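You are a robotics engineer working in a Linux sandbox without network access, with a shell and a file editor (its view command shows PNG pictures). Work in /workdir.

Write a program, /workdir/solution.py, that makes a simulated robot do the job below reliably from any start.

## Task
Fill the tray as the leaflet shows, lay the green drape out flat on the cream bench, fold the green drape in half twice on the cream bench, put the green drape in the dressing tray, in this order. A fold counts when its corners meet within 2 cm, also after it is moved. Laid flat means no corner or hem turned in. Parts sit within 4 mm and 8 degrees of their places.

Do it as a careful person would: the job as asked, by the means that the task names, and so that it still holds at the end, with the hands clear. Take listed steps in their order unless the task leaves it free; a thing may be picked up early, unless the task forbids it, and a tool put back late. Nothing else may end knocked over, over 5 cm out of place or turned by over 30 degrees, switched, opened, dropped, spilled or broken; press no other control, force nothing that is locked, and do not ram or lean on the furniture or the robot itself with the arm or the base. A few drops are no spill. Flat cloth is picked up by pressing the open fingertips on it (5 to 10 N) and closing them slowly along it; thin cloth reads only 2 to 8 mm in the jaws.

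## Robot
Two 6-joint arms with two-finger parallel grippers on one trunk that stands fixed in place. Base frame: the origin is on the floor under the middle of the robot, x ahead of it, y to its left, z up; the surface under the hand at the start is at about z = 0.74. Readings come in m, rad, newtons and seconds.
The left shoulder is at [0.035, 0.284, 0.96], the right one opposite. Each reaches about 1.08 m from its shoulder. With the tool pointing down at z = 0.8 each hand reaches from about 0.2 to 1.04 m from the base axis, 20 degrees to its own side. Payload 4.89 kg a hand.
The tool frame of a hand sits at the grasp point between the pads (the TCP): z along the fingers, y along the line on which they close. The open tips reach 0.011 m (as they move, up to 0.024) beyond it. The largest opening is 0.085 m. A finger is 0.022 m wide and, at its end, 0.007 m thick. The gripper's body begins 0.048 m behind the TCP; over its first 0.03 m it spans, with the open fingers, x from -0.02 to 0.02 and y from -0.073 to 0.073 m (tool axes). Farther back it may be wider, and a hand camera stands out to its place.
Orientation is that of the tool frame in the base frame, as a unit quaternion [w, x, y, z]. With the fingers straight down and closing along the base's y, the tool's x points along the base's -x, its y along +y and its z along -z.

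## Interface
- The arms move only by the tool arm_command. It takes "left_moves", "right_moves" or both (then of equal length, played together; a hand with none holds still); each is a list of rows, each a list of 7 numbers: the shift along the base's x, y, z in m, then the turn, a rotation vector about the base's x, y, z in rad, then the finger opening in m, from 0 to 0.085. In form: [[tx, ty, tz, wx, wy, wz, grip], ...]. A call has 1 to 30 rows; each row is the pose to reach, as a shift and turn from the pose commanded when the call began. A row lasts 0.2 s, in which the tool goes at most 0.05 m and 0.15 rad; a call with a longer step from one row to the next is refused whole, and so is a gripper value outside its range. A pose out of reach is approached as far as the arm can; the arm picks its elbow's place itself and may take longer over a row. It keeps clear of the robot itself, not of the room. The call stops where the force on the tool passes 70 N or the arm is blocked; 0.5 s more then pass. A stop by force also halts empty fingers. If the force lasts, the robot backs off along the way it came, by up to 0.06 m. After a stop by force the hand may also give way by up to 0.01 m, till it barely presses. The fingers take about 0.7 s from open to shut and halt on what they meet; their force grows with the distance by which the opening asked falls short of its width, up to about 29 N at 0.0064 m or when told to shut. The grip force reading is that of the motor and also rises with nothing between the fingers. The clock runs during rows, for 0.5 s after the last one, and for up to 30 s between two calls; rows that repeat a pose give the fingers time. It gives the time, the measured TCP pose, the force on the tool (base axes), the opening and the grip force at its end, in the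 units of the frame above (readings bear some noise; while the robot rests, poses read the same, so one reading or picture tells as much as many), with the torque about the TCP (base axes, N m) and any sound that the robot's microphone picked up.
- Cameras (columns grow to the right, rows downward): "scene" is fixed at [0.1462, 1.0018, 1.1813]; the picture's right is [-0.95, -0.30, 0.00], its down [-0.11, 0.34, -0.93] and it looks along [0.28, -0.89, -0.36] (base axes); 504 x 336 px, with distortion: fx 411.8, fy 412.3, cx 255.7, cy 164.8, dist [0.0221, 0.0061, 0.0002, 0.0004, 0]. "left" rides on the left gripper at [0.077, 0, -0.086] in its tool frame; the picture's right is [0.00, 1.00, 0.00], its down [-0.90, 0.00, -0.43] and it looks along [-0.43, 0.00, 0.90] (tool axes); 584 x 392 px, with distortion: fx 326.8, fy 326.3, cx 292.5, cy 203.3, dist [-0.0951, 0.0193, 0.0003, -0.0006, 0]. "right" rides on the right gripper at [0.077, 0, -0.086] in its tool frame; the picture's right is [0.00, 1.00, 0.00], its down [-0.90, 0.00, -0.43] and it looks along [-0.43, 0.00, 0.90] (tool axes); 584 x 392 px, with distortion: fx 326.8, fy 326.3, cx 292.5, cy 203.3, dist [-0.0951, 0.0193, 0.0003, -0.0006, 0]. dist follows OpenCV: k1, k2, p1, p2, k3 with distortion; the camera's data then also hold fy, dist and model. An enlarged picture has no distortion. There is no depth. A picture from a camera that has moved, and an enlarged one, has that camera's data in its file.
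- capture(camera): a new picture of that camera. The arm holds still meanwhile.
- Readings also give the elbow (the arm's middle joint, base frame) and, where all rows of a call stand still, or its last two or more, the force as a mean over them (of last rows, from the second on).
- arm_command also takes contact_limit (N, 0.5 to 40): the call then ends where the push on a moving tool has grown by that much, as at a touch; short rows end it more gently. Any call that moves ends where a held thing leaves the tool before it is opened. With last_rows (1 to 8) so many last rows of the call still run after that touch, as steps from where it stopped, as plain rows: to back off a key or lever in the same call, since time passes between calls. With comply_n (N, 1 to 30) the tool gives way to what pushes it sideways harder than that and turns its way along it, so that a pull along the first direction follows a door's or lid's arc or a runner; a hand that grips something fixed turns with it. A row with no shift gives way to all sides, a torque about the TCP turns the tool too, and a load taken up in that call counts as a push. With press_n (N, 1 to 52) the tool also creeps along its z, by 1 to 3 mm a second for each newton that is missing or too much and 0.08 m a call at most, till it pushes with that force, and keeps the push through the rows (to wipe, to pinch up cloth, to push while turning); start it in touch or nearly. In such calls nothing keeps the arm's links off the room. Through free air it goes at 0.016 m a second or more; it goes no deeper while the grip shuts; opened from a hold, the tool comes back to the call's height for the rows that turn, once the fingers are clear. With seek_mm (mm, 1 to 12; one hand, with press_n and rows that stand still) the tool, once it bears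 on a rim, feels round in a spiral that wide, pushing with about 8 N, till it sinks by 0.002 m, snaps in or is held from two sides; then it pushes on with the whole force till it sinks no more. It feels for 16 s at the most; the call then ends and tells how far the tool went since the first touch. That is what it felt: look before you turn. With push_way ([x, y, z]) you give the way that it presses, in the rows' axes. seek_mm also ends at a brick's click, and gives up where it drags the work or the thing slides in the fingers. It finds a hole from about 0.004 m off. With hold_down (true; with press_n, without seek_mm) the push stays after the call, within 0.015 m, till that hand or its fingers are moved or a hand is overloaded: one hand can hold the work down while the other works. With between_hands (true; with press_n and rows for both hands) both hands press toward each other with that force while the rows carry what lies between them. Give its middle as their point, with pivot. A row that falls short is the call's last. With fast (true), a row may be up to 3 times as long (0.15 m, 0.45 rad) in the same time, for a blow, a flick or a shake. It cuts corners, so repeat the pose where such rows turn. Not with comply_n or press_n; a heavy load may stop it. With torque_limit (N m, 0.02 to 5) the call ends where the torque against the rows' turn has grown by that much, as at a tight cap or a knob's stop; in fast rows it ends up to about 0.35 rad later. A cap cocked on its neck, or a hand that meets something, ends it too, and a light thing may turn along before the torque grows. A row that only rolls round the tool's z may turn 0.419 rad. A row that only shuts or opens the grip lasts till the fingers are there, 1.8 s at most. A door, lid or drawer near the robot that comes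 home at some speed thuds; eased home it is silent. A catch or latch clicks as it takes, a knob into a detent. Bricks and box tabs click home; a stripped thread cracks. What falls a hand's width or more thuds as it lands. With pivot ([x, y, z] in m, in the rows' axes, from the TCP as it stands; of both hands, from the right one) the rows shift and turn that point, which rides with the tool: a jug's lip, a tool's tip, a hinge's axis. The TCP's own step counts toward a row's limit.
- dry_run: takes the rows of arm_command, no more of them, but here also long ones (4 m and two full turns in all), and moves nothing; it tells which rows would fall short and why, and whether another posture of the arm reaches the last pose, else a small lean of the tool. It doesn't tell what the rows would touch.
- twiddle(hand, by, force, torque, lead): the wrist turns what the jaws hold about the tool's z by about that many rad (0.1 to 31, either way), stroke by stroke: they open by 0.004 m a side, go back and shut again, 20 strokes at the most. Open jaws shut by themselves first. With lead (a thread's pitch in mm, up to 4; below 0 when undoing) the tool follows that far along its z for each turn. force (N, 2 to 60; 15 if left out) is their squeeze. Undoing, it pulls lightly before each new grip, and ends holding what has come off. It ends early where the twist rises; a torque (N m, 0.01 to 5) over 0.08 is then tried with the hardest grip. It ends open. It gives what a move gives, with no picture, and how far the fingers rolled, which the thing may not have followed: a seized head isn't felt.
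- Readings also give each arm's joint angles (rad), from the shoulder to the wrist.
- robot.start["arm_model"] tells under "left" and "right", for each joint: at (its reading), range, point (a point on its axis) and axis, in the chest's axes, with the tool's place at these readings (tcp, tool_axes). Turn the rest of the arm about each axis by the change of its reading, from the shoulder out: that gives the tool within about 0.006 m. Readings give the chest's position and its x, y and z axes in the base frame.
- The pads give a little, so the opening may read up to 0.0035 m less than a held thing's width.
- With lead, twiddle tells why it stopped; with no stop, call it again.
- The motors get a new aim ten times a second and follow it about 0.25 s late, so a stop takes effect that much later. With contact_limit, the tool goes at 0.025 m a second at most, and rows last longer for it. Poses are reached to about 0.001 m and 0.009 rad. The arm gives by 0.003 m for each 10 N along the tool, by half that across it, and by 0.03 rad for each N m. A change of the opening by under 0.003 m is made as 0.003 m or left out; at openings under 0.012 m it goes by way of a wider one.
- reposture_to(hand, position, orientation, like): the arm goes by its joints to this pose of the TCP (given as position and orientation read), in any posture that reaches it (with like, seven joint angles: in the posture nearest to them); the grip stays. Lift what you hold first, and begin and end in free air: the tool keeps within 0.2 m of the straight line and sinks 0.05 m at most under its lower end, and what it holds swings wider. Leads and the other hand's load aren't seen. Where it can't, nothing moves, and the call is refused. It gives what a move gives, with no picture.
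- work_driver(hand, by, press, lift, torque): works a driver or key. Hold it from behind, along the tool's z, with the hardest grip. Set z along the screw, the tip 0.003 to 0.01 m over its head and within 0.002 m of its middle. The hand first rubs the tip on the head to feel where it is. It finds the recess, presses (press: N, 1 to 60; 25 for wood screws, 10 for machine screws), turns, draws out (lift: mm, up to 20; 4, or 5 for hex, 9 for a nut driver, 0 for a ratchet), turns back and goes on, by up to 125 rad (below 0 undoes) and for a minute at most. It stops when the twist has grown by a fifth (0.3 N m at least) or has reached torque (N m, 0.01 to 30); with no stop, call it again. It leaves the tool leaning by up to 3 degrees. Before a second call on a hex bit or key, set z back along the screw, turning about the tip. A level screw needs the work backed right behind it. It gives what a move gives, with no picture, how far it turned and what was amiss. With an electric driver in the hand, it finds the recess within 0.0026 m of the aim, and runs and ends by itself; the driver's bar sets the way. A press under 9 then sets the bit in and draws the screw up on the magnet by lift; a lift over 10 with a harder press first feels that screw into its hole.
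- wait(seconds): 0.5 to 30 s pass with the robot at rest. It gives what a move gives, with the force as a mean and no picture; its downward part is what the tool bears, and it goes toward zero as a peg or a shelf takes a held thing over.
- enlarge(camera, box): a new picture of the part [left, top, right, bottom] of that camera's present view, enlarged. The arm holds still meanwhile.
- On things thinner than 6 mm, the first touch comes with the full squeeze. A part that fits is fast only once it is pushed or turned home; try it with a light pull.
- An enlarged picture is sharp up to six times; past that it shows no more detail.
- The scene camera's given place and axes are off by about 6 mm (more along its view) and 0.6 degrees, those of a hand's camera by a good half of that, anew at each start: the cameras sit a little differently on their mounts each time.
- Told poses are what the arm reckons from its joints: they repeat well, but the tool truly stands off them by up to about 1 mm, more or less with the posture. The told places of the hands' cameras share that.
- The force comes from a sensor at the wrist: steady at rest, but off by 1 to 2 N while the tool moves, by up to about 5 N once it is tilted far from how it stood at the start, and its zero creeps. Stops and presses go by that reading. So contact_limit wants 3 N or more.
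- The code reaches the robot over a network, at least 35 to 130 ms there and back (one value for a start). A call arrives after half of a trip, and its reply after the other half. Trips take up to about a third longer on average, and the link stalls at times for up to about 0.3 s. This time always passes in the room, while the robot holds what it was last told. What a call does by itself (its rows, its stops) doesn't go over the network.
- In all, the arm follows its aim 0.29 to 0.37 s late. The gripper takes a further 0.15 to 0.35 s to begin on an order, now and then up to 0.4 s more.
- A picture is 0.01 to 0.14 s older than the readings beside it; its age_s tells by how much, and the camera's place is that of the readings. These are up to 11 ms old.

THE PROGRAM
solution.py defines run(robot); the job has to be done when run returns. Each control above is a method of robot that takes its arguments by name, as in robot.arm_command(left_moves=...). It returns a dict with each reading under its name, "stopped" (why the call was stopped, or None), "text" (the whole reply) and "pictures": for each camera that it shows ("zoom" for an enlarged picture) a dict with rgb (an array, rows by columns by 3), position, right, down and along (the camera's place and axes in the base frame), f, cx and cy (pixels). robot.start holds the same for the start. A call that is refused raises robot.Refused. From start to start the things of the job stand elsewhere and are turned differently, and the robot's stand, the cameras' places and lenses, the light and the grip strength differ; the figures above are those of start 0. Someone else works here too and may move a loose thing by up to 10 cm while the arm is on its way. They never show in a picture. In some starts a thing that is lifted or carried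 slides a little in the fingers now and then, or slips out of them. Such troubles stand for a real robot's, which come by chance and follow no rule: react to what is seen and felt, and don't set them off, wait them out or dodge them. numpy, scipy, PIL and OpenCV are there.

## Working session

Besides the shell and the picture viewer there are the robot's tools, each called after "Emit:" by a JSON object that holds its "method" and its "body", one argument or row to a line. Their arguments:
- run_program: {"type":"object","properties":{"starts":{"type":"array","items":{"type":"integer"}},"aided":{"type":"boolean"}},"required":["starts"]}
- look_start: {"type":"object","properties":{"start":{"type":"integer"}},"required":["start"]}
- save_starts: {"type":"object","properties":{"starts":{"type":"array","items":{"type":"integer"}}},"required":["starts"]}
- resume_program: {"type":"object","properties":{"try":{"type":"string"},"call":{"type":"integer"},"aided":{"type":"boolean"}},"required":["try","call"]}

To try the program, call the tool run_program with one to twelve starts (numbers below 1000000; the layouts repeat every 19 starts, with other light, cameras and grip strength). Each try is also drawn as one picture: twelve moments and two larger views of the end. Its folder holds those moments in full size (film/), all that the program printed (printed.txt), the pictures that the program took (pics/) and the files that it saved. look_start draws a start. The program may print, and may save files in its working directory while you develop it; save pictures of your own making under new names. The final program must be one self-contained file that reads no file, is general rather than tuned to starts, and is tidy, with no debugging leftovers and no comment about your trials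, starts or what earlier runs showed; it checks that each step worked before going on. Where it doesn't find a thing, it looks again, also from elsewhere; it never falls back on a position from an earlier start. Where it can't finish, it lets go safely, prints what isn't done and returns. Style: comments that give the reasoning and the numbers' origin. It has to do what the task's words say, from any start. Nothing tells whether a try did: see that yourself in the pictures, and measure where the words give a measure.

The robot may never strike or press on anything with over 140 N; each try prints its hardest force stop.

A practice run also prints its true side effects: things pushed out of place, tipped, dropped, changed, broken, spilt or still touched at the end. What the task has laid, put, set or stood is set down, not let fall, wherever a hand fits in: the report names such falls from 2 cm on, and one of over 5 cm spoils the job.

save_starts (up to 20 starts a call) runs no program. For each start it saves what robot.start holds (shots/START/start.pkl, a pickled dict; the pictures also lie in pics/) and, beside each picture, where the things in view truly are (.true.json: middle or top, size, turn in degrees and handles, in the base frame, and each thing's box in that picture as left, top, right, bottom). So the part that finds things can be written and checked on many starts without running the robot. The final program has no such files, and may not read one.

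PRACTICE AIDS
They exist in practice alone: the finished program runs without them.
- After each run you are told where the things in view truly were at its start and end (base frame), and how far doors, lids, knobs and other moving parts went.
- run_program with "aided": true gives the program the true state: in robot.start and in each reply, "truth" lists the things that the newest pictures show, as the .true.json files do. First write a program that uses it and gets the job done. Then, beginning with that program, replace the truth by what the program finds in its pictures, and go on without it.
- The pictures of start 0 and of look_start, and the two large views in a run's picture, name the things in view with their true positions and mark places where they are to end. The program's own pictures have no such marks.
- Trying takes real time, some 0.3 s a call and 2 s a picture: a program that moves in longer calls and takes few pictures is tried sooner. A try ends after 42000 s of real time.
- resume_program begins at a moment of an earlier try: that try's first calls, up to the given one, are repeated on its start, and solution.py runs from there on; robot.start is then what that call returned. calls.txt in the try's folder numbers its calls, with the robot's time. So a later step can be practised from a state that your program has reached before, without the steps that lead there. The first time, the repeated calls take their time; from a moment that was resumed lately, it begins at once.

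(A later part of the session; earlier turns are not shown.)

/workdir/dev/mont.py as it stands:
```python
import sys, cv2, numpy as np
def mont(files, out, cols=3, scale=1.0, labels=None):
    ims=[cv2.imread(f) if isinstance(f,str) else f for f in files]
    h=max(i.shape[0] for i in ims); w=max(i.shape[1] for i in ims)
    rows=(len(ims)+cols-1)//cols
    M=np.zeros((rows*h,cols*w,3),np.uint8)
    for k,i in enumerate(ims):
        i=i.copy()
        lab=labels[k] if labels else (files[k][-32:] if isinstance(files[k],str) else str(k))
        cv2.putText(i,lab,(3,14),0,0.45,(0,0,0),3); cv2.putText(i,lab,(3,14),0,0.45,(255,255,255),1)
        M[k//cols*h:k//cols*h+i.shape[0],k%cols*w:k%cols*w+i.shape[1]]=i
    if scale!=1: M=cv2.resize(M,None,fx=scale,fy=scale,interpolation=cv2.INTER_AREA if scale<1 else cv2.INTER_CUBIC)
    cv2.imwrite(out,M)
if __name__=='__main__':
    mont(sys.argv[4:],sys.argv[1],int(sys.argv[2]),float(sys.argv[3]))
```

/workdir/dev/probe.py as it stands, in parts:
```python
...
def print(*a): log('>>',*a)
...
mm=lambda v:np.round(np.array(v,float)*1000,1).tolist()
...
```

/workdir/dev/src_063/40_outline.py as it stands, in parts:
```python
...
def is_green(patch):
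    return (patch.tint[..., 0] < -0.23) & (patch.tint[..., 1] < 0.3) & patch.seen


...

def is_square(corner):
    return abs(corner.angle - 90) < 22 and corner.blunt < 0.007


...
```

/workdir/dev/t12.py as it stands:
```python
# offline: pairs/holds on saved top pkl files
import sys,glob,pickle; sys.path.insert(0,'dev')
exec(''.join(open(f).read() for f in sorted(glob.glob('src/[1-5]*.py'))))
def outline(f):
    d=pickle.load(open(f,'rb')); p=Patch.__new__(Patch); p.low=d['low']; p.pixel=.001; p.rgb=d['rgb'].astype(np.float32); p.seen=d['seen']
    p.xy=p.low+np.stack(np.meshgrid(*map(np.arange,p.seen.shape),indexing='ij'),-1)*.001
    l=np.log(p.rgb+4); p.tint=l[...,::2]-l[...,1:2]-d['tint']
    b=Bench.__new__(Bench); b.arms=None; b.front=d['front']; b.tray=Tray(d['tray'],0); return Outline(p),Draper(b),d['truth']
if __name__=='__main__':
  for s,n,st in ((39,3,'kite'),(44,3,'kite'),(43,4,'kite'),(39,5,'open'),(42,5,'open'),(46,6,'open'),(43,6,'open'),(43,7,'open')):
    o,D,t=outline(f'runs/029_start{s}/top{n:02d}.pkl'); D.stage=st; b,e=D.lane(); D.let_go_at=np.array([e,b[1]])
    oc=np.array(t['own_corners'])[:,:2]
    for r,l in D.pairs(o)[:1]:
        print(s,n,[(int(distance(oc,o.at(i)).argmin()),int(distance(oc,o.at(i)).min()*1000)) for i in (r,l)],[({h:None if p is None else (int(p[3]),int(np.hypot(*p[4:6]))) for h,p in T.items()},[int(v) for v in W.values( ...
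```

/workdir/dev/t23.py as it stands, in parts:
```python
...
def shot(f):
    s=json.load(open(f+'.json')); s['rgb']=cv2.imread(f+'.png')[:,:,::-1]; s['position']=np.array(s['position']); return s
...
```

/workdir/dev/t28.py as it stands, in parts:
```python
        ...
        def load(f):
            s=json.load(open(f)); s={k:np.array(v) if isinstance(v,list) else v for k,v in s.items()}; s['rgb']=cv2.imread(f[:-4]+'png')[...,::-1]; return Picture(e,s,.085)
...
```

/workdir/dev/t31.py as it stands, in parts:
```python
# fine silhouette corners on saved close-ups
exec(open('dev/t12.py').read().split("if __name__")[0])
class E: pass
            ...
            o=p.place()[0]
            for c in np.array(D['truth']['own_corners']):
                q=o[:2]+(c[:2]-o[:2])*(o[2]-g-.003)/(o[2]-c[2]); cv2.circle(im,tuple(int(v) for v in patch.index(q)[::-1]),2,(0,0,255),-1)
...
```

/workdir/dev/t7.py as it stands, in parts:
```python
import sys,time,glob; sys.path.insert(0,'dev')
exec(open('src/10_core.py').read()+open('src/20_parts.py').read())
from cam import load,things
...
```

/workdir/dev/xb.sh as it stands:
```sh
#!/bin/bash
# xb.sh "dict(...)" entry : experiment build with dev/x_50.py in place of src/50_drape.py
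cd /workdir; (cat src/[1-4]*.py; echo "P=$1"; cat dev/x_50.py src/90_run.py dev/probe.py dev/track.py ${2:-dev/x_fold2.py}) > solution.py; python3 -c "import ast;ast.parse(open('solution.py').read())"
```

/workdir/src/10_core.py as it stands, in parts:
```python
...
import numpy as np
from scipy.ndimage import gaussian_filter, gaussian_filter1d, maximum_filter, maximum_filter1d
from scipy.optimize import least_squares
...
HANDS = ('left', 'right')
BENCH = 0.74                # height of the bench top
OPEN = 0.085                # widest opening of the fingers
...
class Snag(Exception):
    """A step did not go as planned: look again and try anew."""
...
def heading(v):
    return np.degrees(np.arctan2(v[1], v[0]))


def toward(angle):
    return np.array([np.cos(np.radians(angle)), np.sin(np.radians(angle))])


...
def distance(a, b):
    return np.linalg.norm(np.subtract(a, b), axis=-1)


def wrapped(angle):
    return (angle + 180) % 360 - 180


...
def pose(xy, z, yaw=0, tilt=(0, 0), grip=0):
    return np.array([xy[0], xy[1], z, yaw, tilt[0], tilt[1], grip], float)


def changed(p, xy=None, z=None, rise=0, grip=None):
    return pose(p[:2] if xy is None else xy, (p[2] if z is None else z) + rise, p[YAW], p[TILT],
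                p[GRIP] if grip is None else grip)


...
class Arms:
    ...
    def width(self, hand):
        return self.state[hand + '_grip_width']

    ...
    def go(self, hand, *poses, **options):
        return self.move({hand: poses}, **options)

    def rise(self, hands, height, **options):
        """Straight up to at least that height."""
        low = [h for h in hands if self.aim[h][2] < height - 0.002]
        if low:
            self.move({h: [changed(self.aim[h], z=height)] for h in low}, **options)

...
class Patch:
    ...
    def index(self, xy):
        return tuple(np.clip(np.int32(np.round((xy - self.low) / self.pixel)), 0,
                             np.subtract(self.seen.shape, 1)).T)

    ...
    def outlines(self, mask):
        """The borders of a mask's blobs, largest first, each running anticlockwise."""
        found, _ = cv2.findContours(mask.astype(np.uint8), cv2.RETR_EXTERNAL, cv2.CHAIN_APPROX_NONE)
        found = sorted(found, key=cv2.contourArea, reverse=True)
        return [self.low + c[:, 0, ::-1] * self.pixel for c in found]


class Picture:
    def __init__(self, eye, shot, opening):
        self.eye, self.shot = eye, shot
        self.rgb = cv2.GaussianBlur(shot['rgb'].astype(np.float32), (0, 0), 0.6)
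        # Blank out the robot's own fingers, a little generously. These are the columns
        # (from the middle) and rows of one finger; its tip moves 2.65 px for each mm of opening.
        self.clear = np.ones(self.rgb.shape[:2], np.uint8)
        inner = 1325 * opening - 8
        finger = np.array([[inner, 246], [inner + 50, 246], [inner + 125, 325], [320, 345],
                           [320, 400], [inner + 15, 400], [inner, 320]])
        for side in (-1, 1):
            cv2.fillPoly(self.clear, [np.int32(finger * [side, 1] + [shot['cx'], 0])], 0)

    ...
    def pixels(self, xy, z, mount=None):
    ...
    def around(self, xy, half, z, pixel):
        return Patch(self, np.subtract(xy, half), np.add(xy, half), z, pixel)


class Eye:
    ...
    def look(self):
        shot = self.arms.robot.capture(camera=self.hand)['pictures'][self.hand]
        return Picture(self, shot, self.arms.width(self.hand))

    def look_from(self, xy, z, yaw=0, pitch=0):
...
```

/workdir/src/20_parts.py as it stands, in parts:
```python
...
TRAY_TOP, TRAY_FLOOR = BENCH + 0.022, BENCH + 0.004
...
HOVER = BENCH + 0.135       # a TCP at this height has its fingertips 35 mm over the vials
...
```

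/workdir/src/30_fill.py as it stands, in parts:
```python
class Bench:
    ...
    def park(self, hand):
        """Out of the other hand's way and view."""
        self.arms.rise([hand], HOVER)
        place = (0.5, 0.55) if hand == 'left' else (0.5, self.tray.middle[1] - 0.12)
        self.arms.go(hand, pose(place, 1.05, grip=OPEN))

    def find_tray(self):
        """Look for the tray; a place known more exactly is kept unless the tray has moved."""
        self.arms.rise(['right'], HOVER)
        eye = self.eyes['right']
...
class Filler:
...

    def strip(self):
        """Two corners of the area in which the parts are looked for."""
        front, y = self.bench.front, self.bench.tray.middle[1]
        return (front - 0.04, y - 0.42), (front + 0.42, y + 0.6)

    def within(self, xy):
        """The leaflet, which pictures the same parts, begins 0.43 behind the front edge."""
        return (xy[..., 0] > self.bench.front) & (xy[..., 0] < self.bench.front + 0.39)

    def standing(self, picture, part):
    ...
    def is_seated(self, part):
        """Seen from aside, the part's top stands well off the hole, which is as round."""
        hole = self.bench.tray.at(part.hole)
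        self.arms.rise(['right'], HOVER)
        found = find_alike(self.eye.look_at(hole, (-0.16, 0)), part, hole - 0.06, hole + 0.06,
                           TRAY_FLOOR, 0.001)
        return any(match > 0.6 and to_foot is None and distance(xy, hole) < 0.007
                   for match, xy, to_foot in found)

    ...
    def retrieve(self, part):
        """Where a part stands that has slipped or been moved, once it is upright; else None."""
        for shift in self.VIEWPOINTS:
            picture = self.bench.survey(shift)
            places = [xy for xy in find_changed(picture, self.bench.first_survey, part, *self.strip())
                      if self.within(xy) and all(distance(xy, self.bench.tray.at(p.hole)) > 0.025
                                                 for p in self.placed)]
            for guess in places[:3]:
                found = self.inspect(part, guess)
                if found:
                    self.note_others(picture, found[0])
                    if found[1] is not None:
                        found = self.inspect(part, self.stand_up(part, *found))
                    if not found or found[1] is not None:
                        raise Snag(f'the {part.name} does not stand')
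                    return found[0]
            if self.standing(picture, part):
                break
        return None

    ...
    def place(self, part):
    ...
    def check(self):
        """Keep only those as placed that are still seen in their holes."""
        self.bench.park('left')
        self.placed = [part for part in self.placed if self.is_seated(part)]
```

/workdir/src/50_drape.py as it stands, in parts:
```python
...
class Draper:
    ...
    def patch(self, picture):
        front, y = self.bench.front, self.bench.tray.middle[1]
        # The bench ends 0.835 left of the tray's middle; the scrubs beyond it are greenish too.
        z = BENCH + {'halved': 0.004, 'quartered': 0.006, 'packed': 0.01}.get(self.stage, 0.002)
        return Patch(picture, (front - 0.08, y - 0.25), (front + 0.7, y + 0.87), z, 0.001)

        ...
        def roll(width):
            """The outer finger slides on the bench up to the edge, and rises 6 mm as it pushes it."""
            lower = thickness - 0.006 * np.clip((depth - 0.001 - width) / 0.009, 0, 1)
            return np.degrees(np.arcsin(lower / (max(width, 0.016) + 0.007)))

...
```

View /workdir/out/a.png

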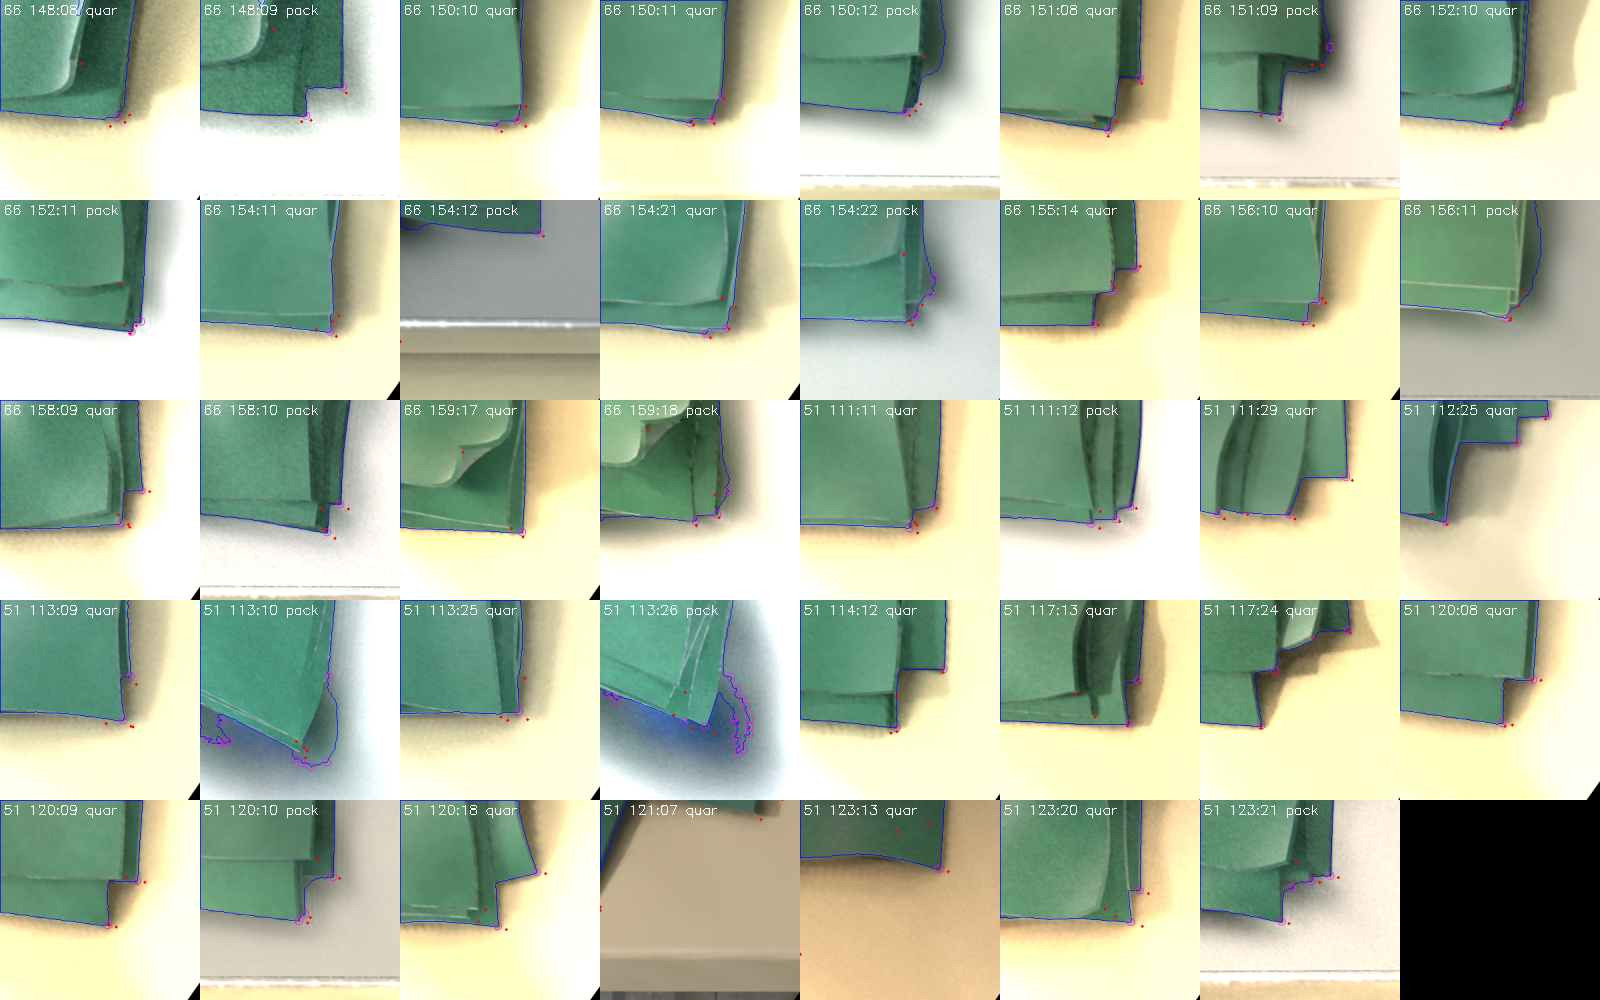

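```bash
cd /workdir; cat > dev/t32.py <<'EOF'
exec(open('dev/t31.py').read().split("if __name__")[0].replace("exec(open('dev/t12.py').read().split(\"","#"),globals()) if 0 else None
exec(open('dev/t12.py').read().split("if __name__")[0])
class E: pass
def pic(shot,D):
    e=E(); e.mount=D['mount']; e.bench_tint=D['tint']; p=Picture.__new__(Picture); p.eye=e
    p.shot={'fy':shot['f'],'dist':[0]*5,**shot}; p.rgb=cv2.GaussianBlur(shot['rgb'].astype(np.float32),(0,0),.6); p.clear=np.ones(p.rgb.shape[:2],np.uint8); return p
def fine(patch):
    red=cv2.GaussianBlur(patch.tint[...,0].astype(np.float32),(0,0),1)
    cloth=np.median(red[is_green(patch)])
    mask=(red<0.55*cloth)&is_green(patch)
    P=gaussian_filter1d(patch.outlines(mask)[0],1.5,axis=0,mode='wrap')
    k=6
    turn=wrapped(heading((np.roll(P,-k,0)-P).T)-heading((P-np.roll(P,k,0)).T))
    view=cv2.erode(patch.seen.astype(np.uint8),np.ones((21,21)),borderValue=0)
    step=(cv2.dilate(red,np.ones((9,9)))/cloth)[patch.index(P)]
    ok=(turn>45)&(turn==maximum_filter1d(turn,2*k+1,mode='wrap'))&(view[patch.index(P)]>0)
    return P[ok],P,step[ok],turn[ok],cloth
ims=[]
for f in sum([sorted(glob.glob(g)) for g in sys.argv[2:]],[]):
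    D=pickle.load(open(f,'rb'))
    if D['stage']!='packed': continue
    for name,full,z in D['views']:
        if name not in sys.argv[1]: continue
        g=TRAY_FLOOR if D['stage']=='packed' else BENCH
        p=pic(z,D); patch=p.around(D['box'][0]+.008,.03,g+.003,.0002); C,P,S,T,cloth=fine(patch)
        im=patch.rgb[:,:,::-1]; im=np.clip(im*150/np.percentile(im[...,1],30),0,255).astype(np.uint8).copy()
        for q in P: im[patch.index(q)]=(255,0,0)
        for q,s in zip(C,S): cv2.circle(im,tuple(int(v) for v in patch.index(q)[::-1]),6,(255,0,255) if s<.3 else (0,255,255),1)
        o=p.place()[0]; Q=[o[:2]+(c[:2]-o[:2])*(o[2]-g-.003)/(o[2]-c[2]) for c in np.array(D['truth']['own_corners'])]
        for q in Q: cv2.circle(im,tuple(int(v) for v in patch.index(q)[::-1]),2,(0,0,255),-1)
        print(f[6:8],f.split('start')[1][:3],name,round(cloth,2),[(int(distance(Q,c).min()*1000),round(float(s),2),int(t)) for c,s,t in zip(C,S,T)][:8])
        im=cv2.resize(im[:300,:300][::-1,::-1],(200,200),interpolation=cv2.INTER_AREA).copy()
        cv2.putText(im,f[6:8]+' '+f.split('start')[1].replace('/close',':')[:-4]+' '+name,(3,14),0,.45,(255,255,255)); ims.append(im)
ims+=[ims[0]*0]*(-len(ims)%8); cv2.imwrite('out/a.png',np.vstack([np.hstack(ims[i:i+8]) for i in range(0,len(ims),8)]))
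EOF
sed -i 1d dev/t32.py; python3 dev/t32.py diag,low 'runs/066*/close*.pkl' 'runs/051*/close*.pkl' 2>/dev/null
```

```text
66 148 diag -0.6 [(1, 0.18, 71), (1, 0.16, 66), (8, 0.47, 57), (10, 0.44, 52)]
66 148 low -0.54 [(2, 0.19, 71), (2, 0.25, 70), (6, 0.46, 58), (6, 0.41, 73), (7, 0.43, 129), (7, 0.41, 103)]
66 150 diag -0.54 [(1, 0.22, 58), (1, 0.21, 52), (0, 0.39, 45)]
66 150 low -0.46 [(1, 0.29, 55)]
66 151 diag -0.53 [(1, 0.2, 65)]
66 151 low -0.45 [(1, 0.21, 66), (1, 0.45, 58), (4, 0.39, 50)]
66 152 diag -0.58 [(0, 0.18, 68), (1, 0.18, 69)]
66 152 low -0.53 [(1, 0.19, 71), (1, 0.2, 63)]
66 154 diag -0.6 [(1, 0.18, 68), (31, 0.47, 61)]
66 154 low -0.51 [(1, 0.19, 66), (30, 0.5, 103)]
66 154 diag -0.62 [(0, 0.3, 57), (0, 0.26, 58)]
66 154 low -0.53 [(1, 0.36, 57), (3, 0.47, 45), (6, 0.45, 118)]
66 156 diag -0.52 [(1, 0.4, 79), (2, 0.42, 82), (1, 0.4, 71), (1, 0.27, 58)]
66 156 low -0.43 [(1, 0.37, 97)]
66 158 diag -0.58 [(0, 0.16, 69), (2, 0.18, 65)]
66 158 low -0.5 [(2, 0.21, 71), (1, 0.19, 78)]
66 159 diag -0.57 [(1, 0.24, 66), (0, 0.2, 62)]
66 159 low -0.53 [(1, 0.28, 73), (1, 0.27, 66)]
51 111 diag -0.54 [(1, 0.19, 63), (1, 0.19, 51), (2, 0.21, 51)]
51 111 low -0.47 [(1, 0.24, 71), (1, 0.2, 50)]
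51 113 diag -0.62 [(1, 0.34, 63), (4, 0.5, 69)]
51 113 low -0.65 [(0, 0.48, 52), (3, 0.5, 85), (7, 0.47, 73), (9, 0.46, 90), (11, 0.49, 48), (1, 0.41, 50)]
51 113 diag -0.58 [(2, 0.33, 57), (6, 0.45, 59), (25, 0.49, 69), (23, 0.51, 156), (21, 0.52, 170), (12, 0.52, 102), (9, 0.45, 50)]
51 113 low -0.56 [(3, 0.79, 70), (9, 0.56, 75), (7, 0.52, 136), (11, 0.47, 94), (3, 0.73, 55)]
51 120 diag -0.57 [(2, 0.25, 67), (1, 0.21, 71)]
51 120 low -0.49 [(2, 0.26, 70), (2, 0.27, 59), (2, 0.25, 69)]
51 123 diag -0.59 [(1, 0.17, 75), (1, 0.2, 61), (1, 0.15, 71)]
51 123 low -0.52 [(2, 0.19, 78), (8, 0.4, 79), (2, 0.28, 64), (2, 0.2, 66)]
```

View /workdir/out/a.png

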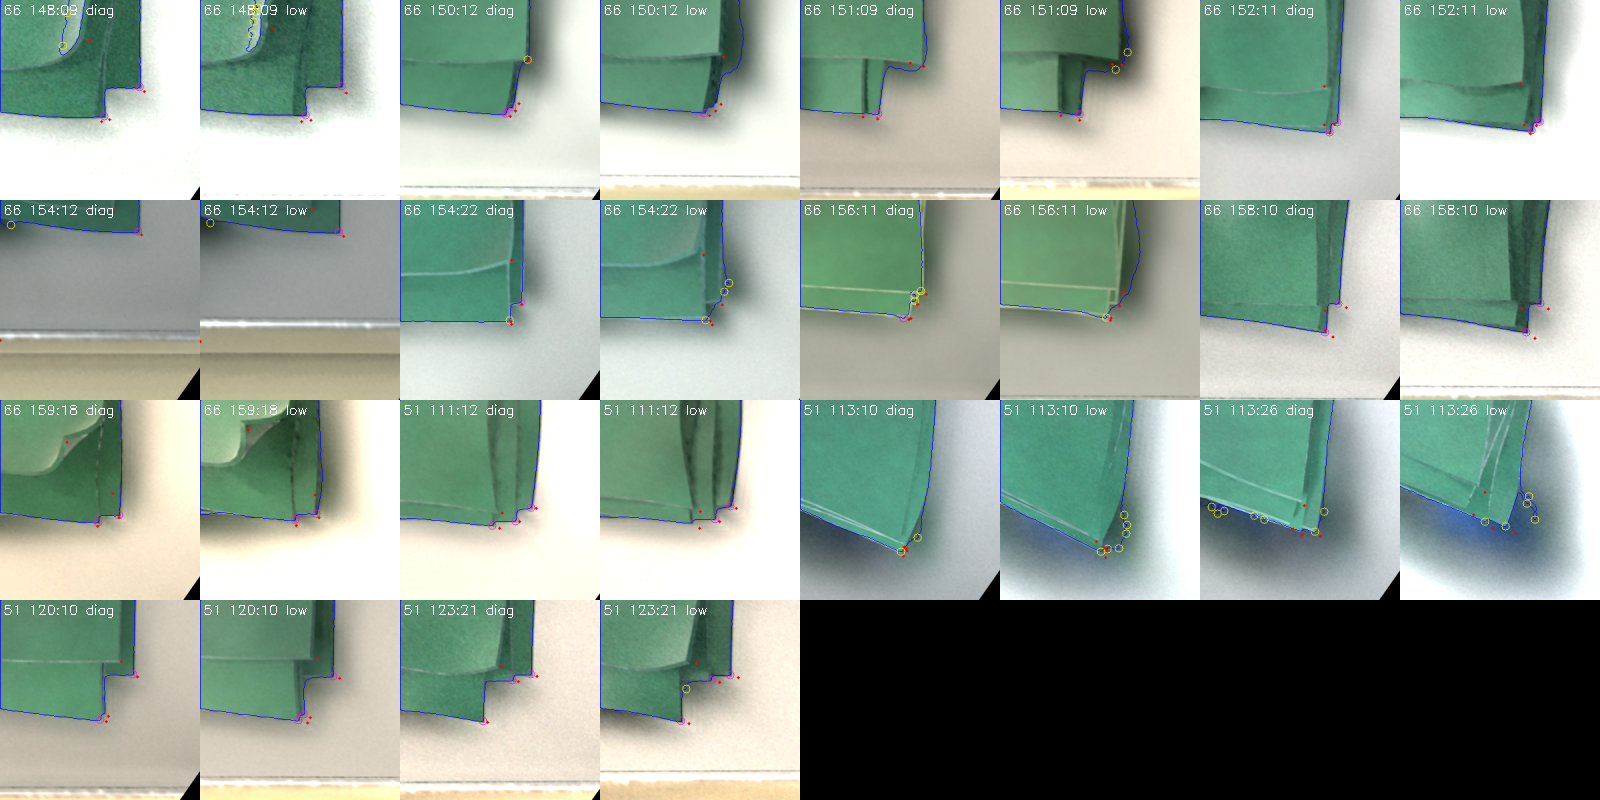

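```bash
cd /workdir; python3 - <<'EOF'
import json,glob
seen=set()
for f in sorted(glob.glob('shots/0/pics/*.true.json'))+sorted(glob.glob('shots/0/*.true.json')):
    d=json.load(open(f)); d=d if isinstance(d,list) else d.get('things',d)
    for t in d:
        if t['name'] not in seen: seen.add(t['name']); print({k:v for k,v in t.items() if k in('name','centre','size','top','turn','yaw')})
EOF
grep -v press runs/066_start159/log.txt | grep -E "tray|STOP|SHORT|Trying|seated" | cut -c1-170; ls runs/066_start148/pics | sed -n '1,400p' | awk 'NR%2==0' | head -60 | tr '\n' ' '; grep -n "not to be seen" runs/066_start148/log.txt | head -3;  head -12 runs/066_start148/log.txt | cut -c1-200
```

```text
{'name': 'steel gallipot', 'centre': [0.43, -0.166, 0.76], 'size': [0.051, 0.05, 0.04], 'yaw': 42.0}
{'name': 'small iodine vial', 'centre': [0.644, -0.008, 0.779], 'size': [0.032, 0.032, 0.078], 'yaw': -84.0}
{'name': 'small spirit vial', 'centre': [0.484, -0.41, 0.779], 'size': [0.032, 0.032, 0.078], 'yaw': 13.0}
{'name': 'capped suture tube', 'centre': [0.469, -0.565, 0.778], 'size': [0.026, 0.026, 0.077], 'yaw': -139.0}
{'name': 'green drape', 'centre': [0.643, 0.197, 0.761]}
{'name': 'cream bench', 'top': [0.773, -0.079, 0.74], 'size': [1.18, 0.73], 'yaw': -90.0}
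{'name': 'dressing tray', 'top': [0.673, -0.264, 0.744], 'size': [0.266, 0.256], 'yaw': -90.0}
{'name': 'leaflet', 'centre': [0.931, -0.386, 0.873], 'size': [0.42, 0.193, 0.265], 'yaw': -88.0}
[11 17s] tray [ 0.8223 -0.1751] 0.13 front 0.55 mount [ 0.04 -0.2  -0.01] [-2.2, 3.6, 4.6]
[26 40s] seated first gallipot True [(0.86, 1, None), (0.47, 20, 0)] ([-0.8, 0.5], 0.764, 0)
[41 64s] seated second gallipot True [(0.87, 1, None), (0.46, 60, None), (0.44, 21, 0)] ([0.3, 0.2], 0.764, 0)
[56 88s] seated iodine vial True [(0.92, 0, None), (0.78, 35, 180)] ([0.5, 0.5], 0.783, 0)
[71 113s] seated spirit vial True [(0.93, 0, None), (0.7, 19, 180), (0.66, 33, 12)] ([0.4, 0.3], 0.783, 0)
[86 136s] seated suture tube True [(0.88, 1, None), (0.73, 26, 180)] ([-0.7, 0.4], 0.782, 0)
[166 287s] STOP stopped in row 3 (left hand): the held thing left the tool; the commanded pose is now the measured one 0.0 0.0024
[166 287s] >> Trying again: the load slipped out of the fingers
[261 480s] >> Trying again: the fingers did not take the cloth as they should
[286 522s] >> Trying again: the fingers did not take the cloth as they should
[497 973s] seated first gallipot False [(0.85, 8, None), (0.41, 16, 0)] ([-7.5, 0.5], 0.764, 0)
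[499 975s] seated second gallipot False [(0.86, 7, None), (0.51, 54, None), (0.43, 10, 6)] ([-6.5, 1.6], 0.764, 0)
[501 976s] seated iodine vial True [(0.9, 6, None), (0.78, 13, 180)] ([-6.3, 1.2], 0.783, 0)
[503 978s] seated spirit vial False [(0.92, 7, None), (0.71, 13, 180), (0.66, 34, 180)] ([-6.2, 1.2], 0.783, 0)
[505 980s] seated suture tube False [(0.89, 8, None), (0.72, 14, 180), (0.61, 54, 180)] ([-6.3, 1.1], 0.782, 0)
000_left.png 000_right.png 000_scene.png 003_right.png 006_right.png 008_right.png 011_right.png 013_right.png 016_right.png 018_right.png 024_right.png 032_right.png 034_right.png 037_right.png 043_right.png 051_right.png 053_right.png 056_right.png 068_right.png 071_right.png 073_right.png 076_right.png 078_right.png 081_right.png 083_right.png 085_right.png 088_right.png 090_right.png 092_right.png 095_right.png 097_right.png 099_right.png 102_right.png 104_right.png 107_right.png 109_right.png 111_right.png 114_right.png 116_right.png 118_right.png 121_right.png 123_right.png 125_right.png 128_right.png 130_right.png 132_right.png 135_right.png 137_right.png 139_right.png 142_right.png 144_right.png 146_right.png 148_right.png 150_right.png 153_right.png 155_right.png 157_right.png 159_right.png 162_right.png 164_right.png 16:[77 112s] >> Trying again: the iodine vial is not to be seen
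22:[101 144s] >> Trying again: the iodine vial is not to be seen
28:[125 176s] >> Trying again: the iodine vial is not to be seen
[11 17s] tray [ 0.7738 -0.1231] -0.25 front 0.499 mount [ 0.1  -0.18  0.06] [-1.1, -0.3, -1.0]
[18 28s] picked first gallipot err [0.5, 2.1] 0.0504 yaw 60.0
[22 35s] lowered -0.1
[26 39s] seated first gallipot True [(0.89, 2, None), (0.44, 16, 0)] ([-1.2, -0.1], 0.764, 0)
[33 52s] picked second gallipot err [0.0, 1.2] 0.0504 yaw 0.0
[37 58s] lowered 0.0
[41 62s] seated second gallipot True [(0.85, 2, None), (0.42, 14, 6), (0.4, 59, None)] ([-0.4, -0.1], 0.764, 0)
[48 75s] picked iodine vial err [-0.2, 0.3] 0.0317 yaw 60.0
[51 79s] DROPPED iodine vial 0.26 [-18. -30.]
[53 83s] >> Trying again: the load slipped out of the fingers
[57 87s] seated iodine vial False [] ([57.6, -330.3], 0.756, 90)
[61 93s] inspect iodine vial [707.0, -271.3] None [(0.41, 21, None), (0.41, 28, None)] ([913.0, -559.0, 756.0], 90)
```

```bash
cd /workdir; cd runs/066_start148/pics; python3 /workdir/dev/mont.py /workdir/out/a.png 2 1 013_right.png 056_right.png 068_right.png 071_right.png 073_right.png 076_right.png; grep -n "" ../calls.txt | sed -n 54,78p | tr '\n' ';'; cd /workdir; python3 - <<'EOF'
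import json,glob
for s in range(19):
    T={}
    for f in glob.glob(f'shots/{s}/**/*.true.json',recursive=True):
        d=json.load(open(f)); d=d if isinstance(d,list) else d.get('things',d)
        for t in d: T[t['name']]=t
    b=T['cream bench']['top']; l=T.get('leaflet')
    print(s,b[:2],l and [round(l['centre'][0]-b[0]+.374,3),round(l['centre'][1]-b[1]+.245,3)],l and l['yaw'],end=' | ')
EOF
```

```text
54:54 85.0 s arm_command;55:55 85.0 s capture;56:56 87.4 s arm_command;57:57 87.4 s capture;58:58 89.7 s arm_command;59:59 89.8 s capture;60:60 92.9 s arm_command;61:61 93.0 s capture;62:62 96.0 s arm_command;63:63 96.0 s capture;64:64 99.3 s arm_command;65:65 99.3 s capture;66:66 102.3 s arm_command;67:67 102.3 s capture;68:68 104.1 s arm_command;69:69 104.2 s capture;70:70 106.1 s arm_command;71:71 106.2 s capture;72:72 108.5 s arm_command;73:73 108.5 s capture;74:74 110.3 s arm_command;75:75 110.4 s capture;76:76 112.5 s arm_command;77:77 112.6 s capture;78:78 114.4 s arm_command;0 [0.773, -0.079] [0.532, -0.062] -88.0 | 1 [0.773, -0.079] None None | 2 [0.873, 0.021] None None | 3 [0.773, -0.029] [0.571, -0.012] -92.0 | 4 [0.873, 0.021] None None | 5 [0.923, -0.029] None None | 6 [0.723, 0.071] [0.594, 0.008] -96.0 | 7 [0.923, 0.071] [0.535, -0.09] -89.0 | 8 [0.823, 0.021] [0.537, 0.032] -94.0 | 9 [0.823, 0.071] None None | 10 [0.873, 0.021] None None | 11 [0.723, -0.079] [0.57, -0.03] -94.0 | 12 [0.823, 0.021] None None | 13 [0.823, 0.021] None None | 14 [0.873, -0.079] None None | 15 [0.873, 0.121] None None | 16 [0.873, 0.021] None None | 17 [0.773, 0.121] None None | 18 [0.773, -0.079] None None | 
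```

View /workdir/out/a.png

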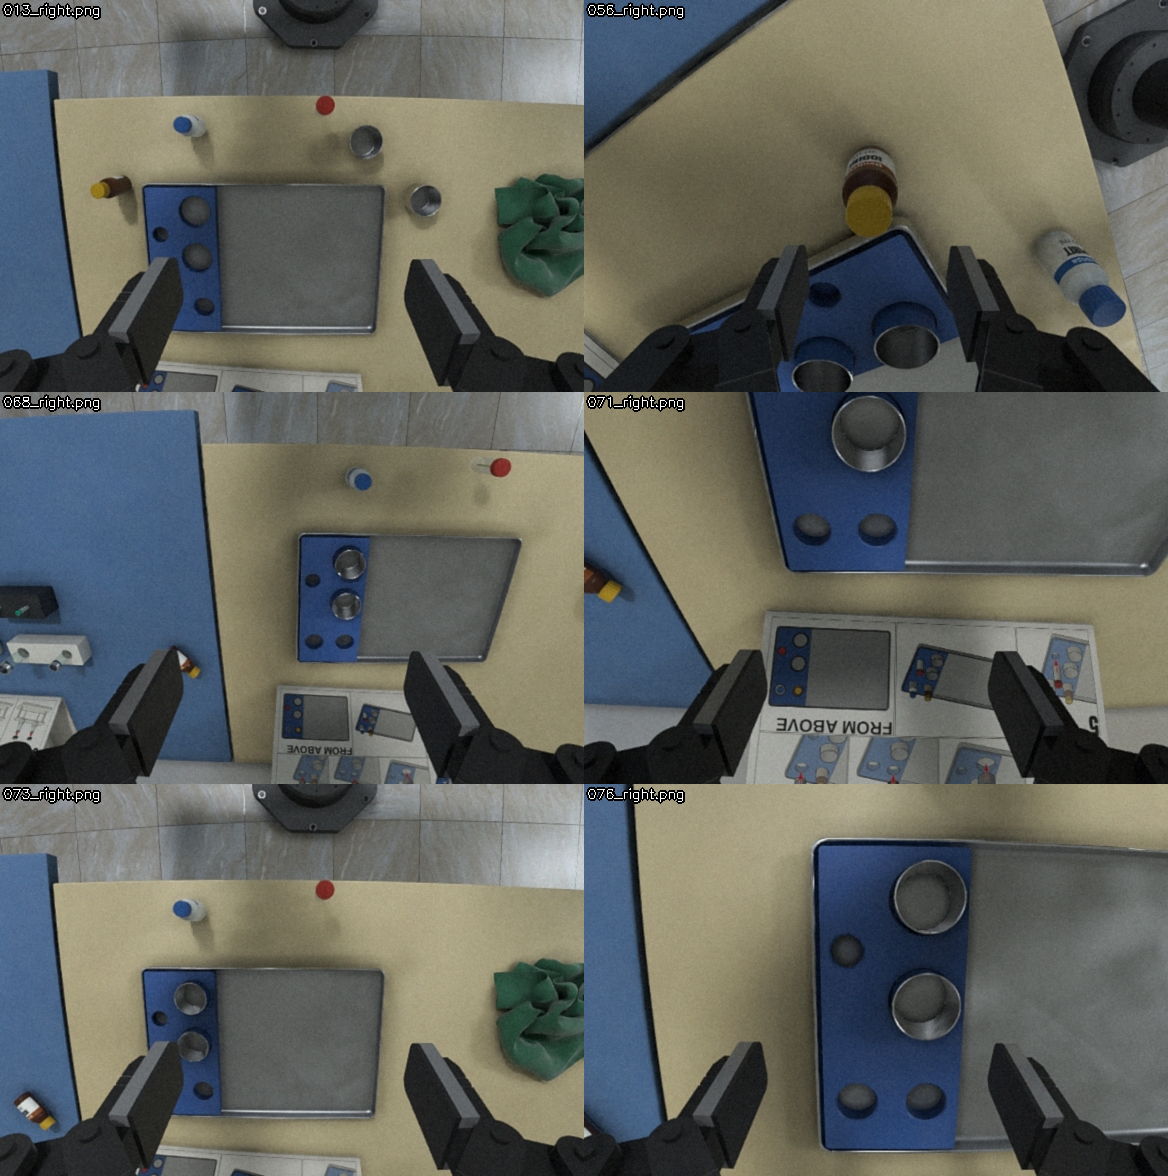

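```bash
cd /workdir; cp -r src dev/src_066; python3 - <<'EOF'
import re
def sub(f,a,b,n=1):
    s=open(f).read(); assert s.count(a)>=1,(f,a); assert n!=1 or s.count(a)==1,(f,a,s.count(a)); open(f,'w').write(s.replace(a,b))
C,F,O,D='src/10_core.py','src/30_fill.py','src/40_outline.py','src/50_drape.py'
# ---- core: enlarged pictures
sub(C,'''    def __init__(self, eye, shot, opening):
        self.eye, self.shot = eye, shot
        self.rgb = cv2.GaussianBlur(shot['rgb'].astype(np.float32), (0, 0), 0.6)
        # Blank out the robot's own fingers, a little generously. These are the columns
        # (from the middle) and rows of one finger; its tip moves 2.65 px for each mm of opening.
        self.clear = np.ones(self.rgb.shape[:2], np.uint8)
        inner = 1325 * opening - 8
''','''    def __init__(self, eye, shot):
        self.eye, self.shot = eye, {'fy': shot['f'], 'dist': [0] * 5, **shot}
        self.rgb = cv2.GaussianBlur(shot['rgb'].astype(np.float32), (0, 0), 0.6)
        self.clear = np.ones(self.rgb.shape[:2], np.uint8)

    def blank_fingers(self, opening):
        """Leave out the robot's own fingers, a little generously."""
        # Columns (from the middle) and rows of one finger; its tip moves 1.3 px for each mm of opening.
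        inner = 1325 * opening - 8
''')
sub(C,"finger * [side, 1] + [shot['cx'], 0]","finger * [side, 1] + [self.shot['cx'], 0]")
sub(C,'''        shot = self.arms.robot.capture(camera=self.hand)['pictures'][self.hand]
        return Picture(self, shot, self.arms.width(self.hand))
''','''        picture = Picture(self, self.arms.robot.capture(camera=self.hand)['pictures'][self.hand])
        picture.blank_fingers(self.arms.width(self.hand))
        return picture

    def enlarge(self, picture, xy, half, z):
        """That square of the picture just taken, in full detail."""
        corners = picture.pixels(xy + half * np.array([[-1, -1], [-1, 1], [1, -1], [1, 1]]), z)
        box = np.clip([corners.min(0), corners.max(0)], 0, picture.rgb.shape[1::-1])
        if np.ptp(box, axis=0).min() < 20:
            raise Snag('the place to be looked at is out of view')
        reply = self.arms.robot.enlarge(camera=self.hand, box=np.int32(box).ravel().tolist())
        return Picture(self, reply['pictures']['zoom'])
''')
# ---- fill
sub(F,'''        self.arms.rise([hand], HOVER)
        place = (0.5, 0.55) if hand == 'left' else (0.5, self.tray.middle[1] - 0.12)
        self.arms.go(hand, pose(place, 1.05, grip=OPEN))
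''','''        self.arms.rise([hand], HOVER)
        now, gap = self.arms.aim[hand], distance(*[self.arms.aim[h][:3] for h in HANDS])
        side, y = (1, 0.55) if hand == 'left' else (-1, self.tray.middle[1] - 0.12)
        # Straight aside first: a wrist that turns within 0.25 of the other would strike it.
        aside = [changed(now, now[:2] + [0, side * 0.14])] if gap < 0.25 else []
        self.arms.go(hand, *aside, pose((0.5, y), 1.05, grip=OPEN))
''')
sub(F,'''    def strip(self):
        """Two corners of the area in which the parts are looked for."""
        front, y = self.bench.front, self.bench.tray.middle[1]
        return (front - 0.04, y - 0.42), (front + 0.42, y + 0.6)

    def within(self, xy):
        """The leaflet, which pictures the same parts, begins 0.43 behind the front edge."""
        return (xy[..., 0] > self.bench.front) & (xy[..., 0] < self.bench.front + 0.39)
''','''    def strip(self, more=0):
        """Two corners of the area in which parts are looked for; `more` is for one that rolled off."""
        front, y = self.bench.front, self.bench.tray.middle[1]
        return (front - 0.04, y - 0.42 - more), (front + 0.42 + more, y + 0.6)

    def within(self, xy):
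        """On the bench, but off the leaflet behind the tray, which pictures the same parts."""
        back, aside = np.moveaxis(xy - [self.bench.front, self.bench.tray.middle[1]], -1, 0)
        return (back > 0) & ((back < 0.39) | (np.abs(aside) > 0.33))
''')
sub(F,"part, *self.strip())\n","part, *self.strip(0.16))\n")
sub(F,"distance(xy, hole) < 0.007","distance(xy, hole) < 0.01")
sub(F,'''        self.bench.park('left')
        self.placed =''','''        self.bench.park('left')
        self.bench.find_tray()
        self.placed =''')
# ---- outline
sub(O,'''def is_square(corner):''','''class CloseUp:
    """The border around one corner of the drape in an enlarged picture, with a point every 0.2 mm."""

    def __init__(self, picture, xy, half, z):
        patch = picture.around(xy, half, z, 0.0002)
        green = is_green(patch)
        if green.mean() < 0.02:
            raise Snag('the corner of the drape is not where it was')
        # 1 on the cloth and about 0 beside it.
        share = gaussian_filter(patch.tint[..., 0], 1) / np.median(patch.tint[green, 0])
        points = gaussian_filter1d(patch.outlines(green & (share > 0.5))[0], 1.5, axis=0, mode='wrap')
        turn = wrapped(heading((np.roll(points, -6, 0) - points).T) - heading((points - np.roll(points, 6, 0)).T))
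        view = cv2.erode(patch.seen.astype(np.uint8), np.ones((21, 21)), borderValue=0)
        inside = view[patch.index(points)] > 0
        # The tray's steel mirrors the cloth, but blurred: beside a true border the green ends at once.
        crisp = minimum_filter(share, 9)[patch.index(points)] < 0.36
        self.points = points[inside]
        self.steps = points[inside & crisp & (turn > 45) & (turn == maximum_filter1d(turn, 13, mode='wrap'))]
        if not len(self.points):
            raise Snag('the corner of the drape is not where it was')
        origin, _ = picture.place()
        # What stands higher than z seems shifted along y by this much for each metre.
        self.slope = (xy[1] - origin[1]) / (origin[2] - z)

    def tip(self, way):
        return self.points[np.argmax(self.points @ toward(way))]


def is_square(corner):''')
sub(C,"from scipy.ndimage import gaussian_filter, gaussian_filter1d, maximum_filter, maximum_filter1d","from scipy.ndimage import (gaussian_filter, gaussian_filter1d, maximum_filter, maximum_filter1d,\n                           minimum_filter)")
EOF
grep -n "Picture(" src/*.py dev/probe.py dev/track.py
```

```text
src/10_core.py:345:        picture = Picture(self, self.arms.robot.capture(camera=self.hand)['pictures'][self.hand])
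src/10_core.py:356:        return Picture(self, reply['pictures']['zoom'])
```

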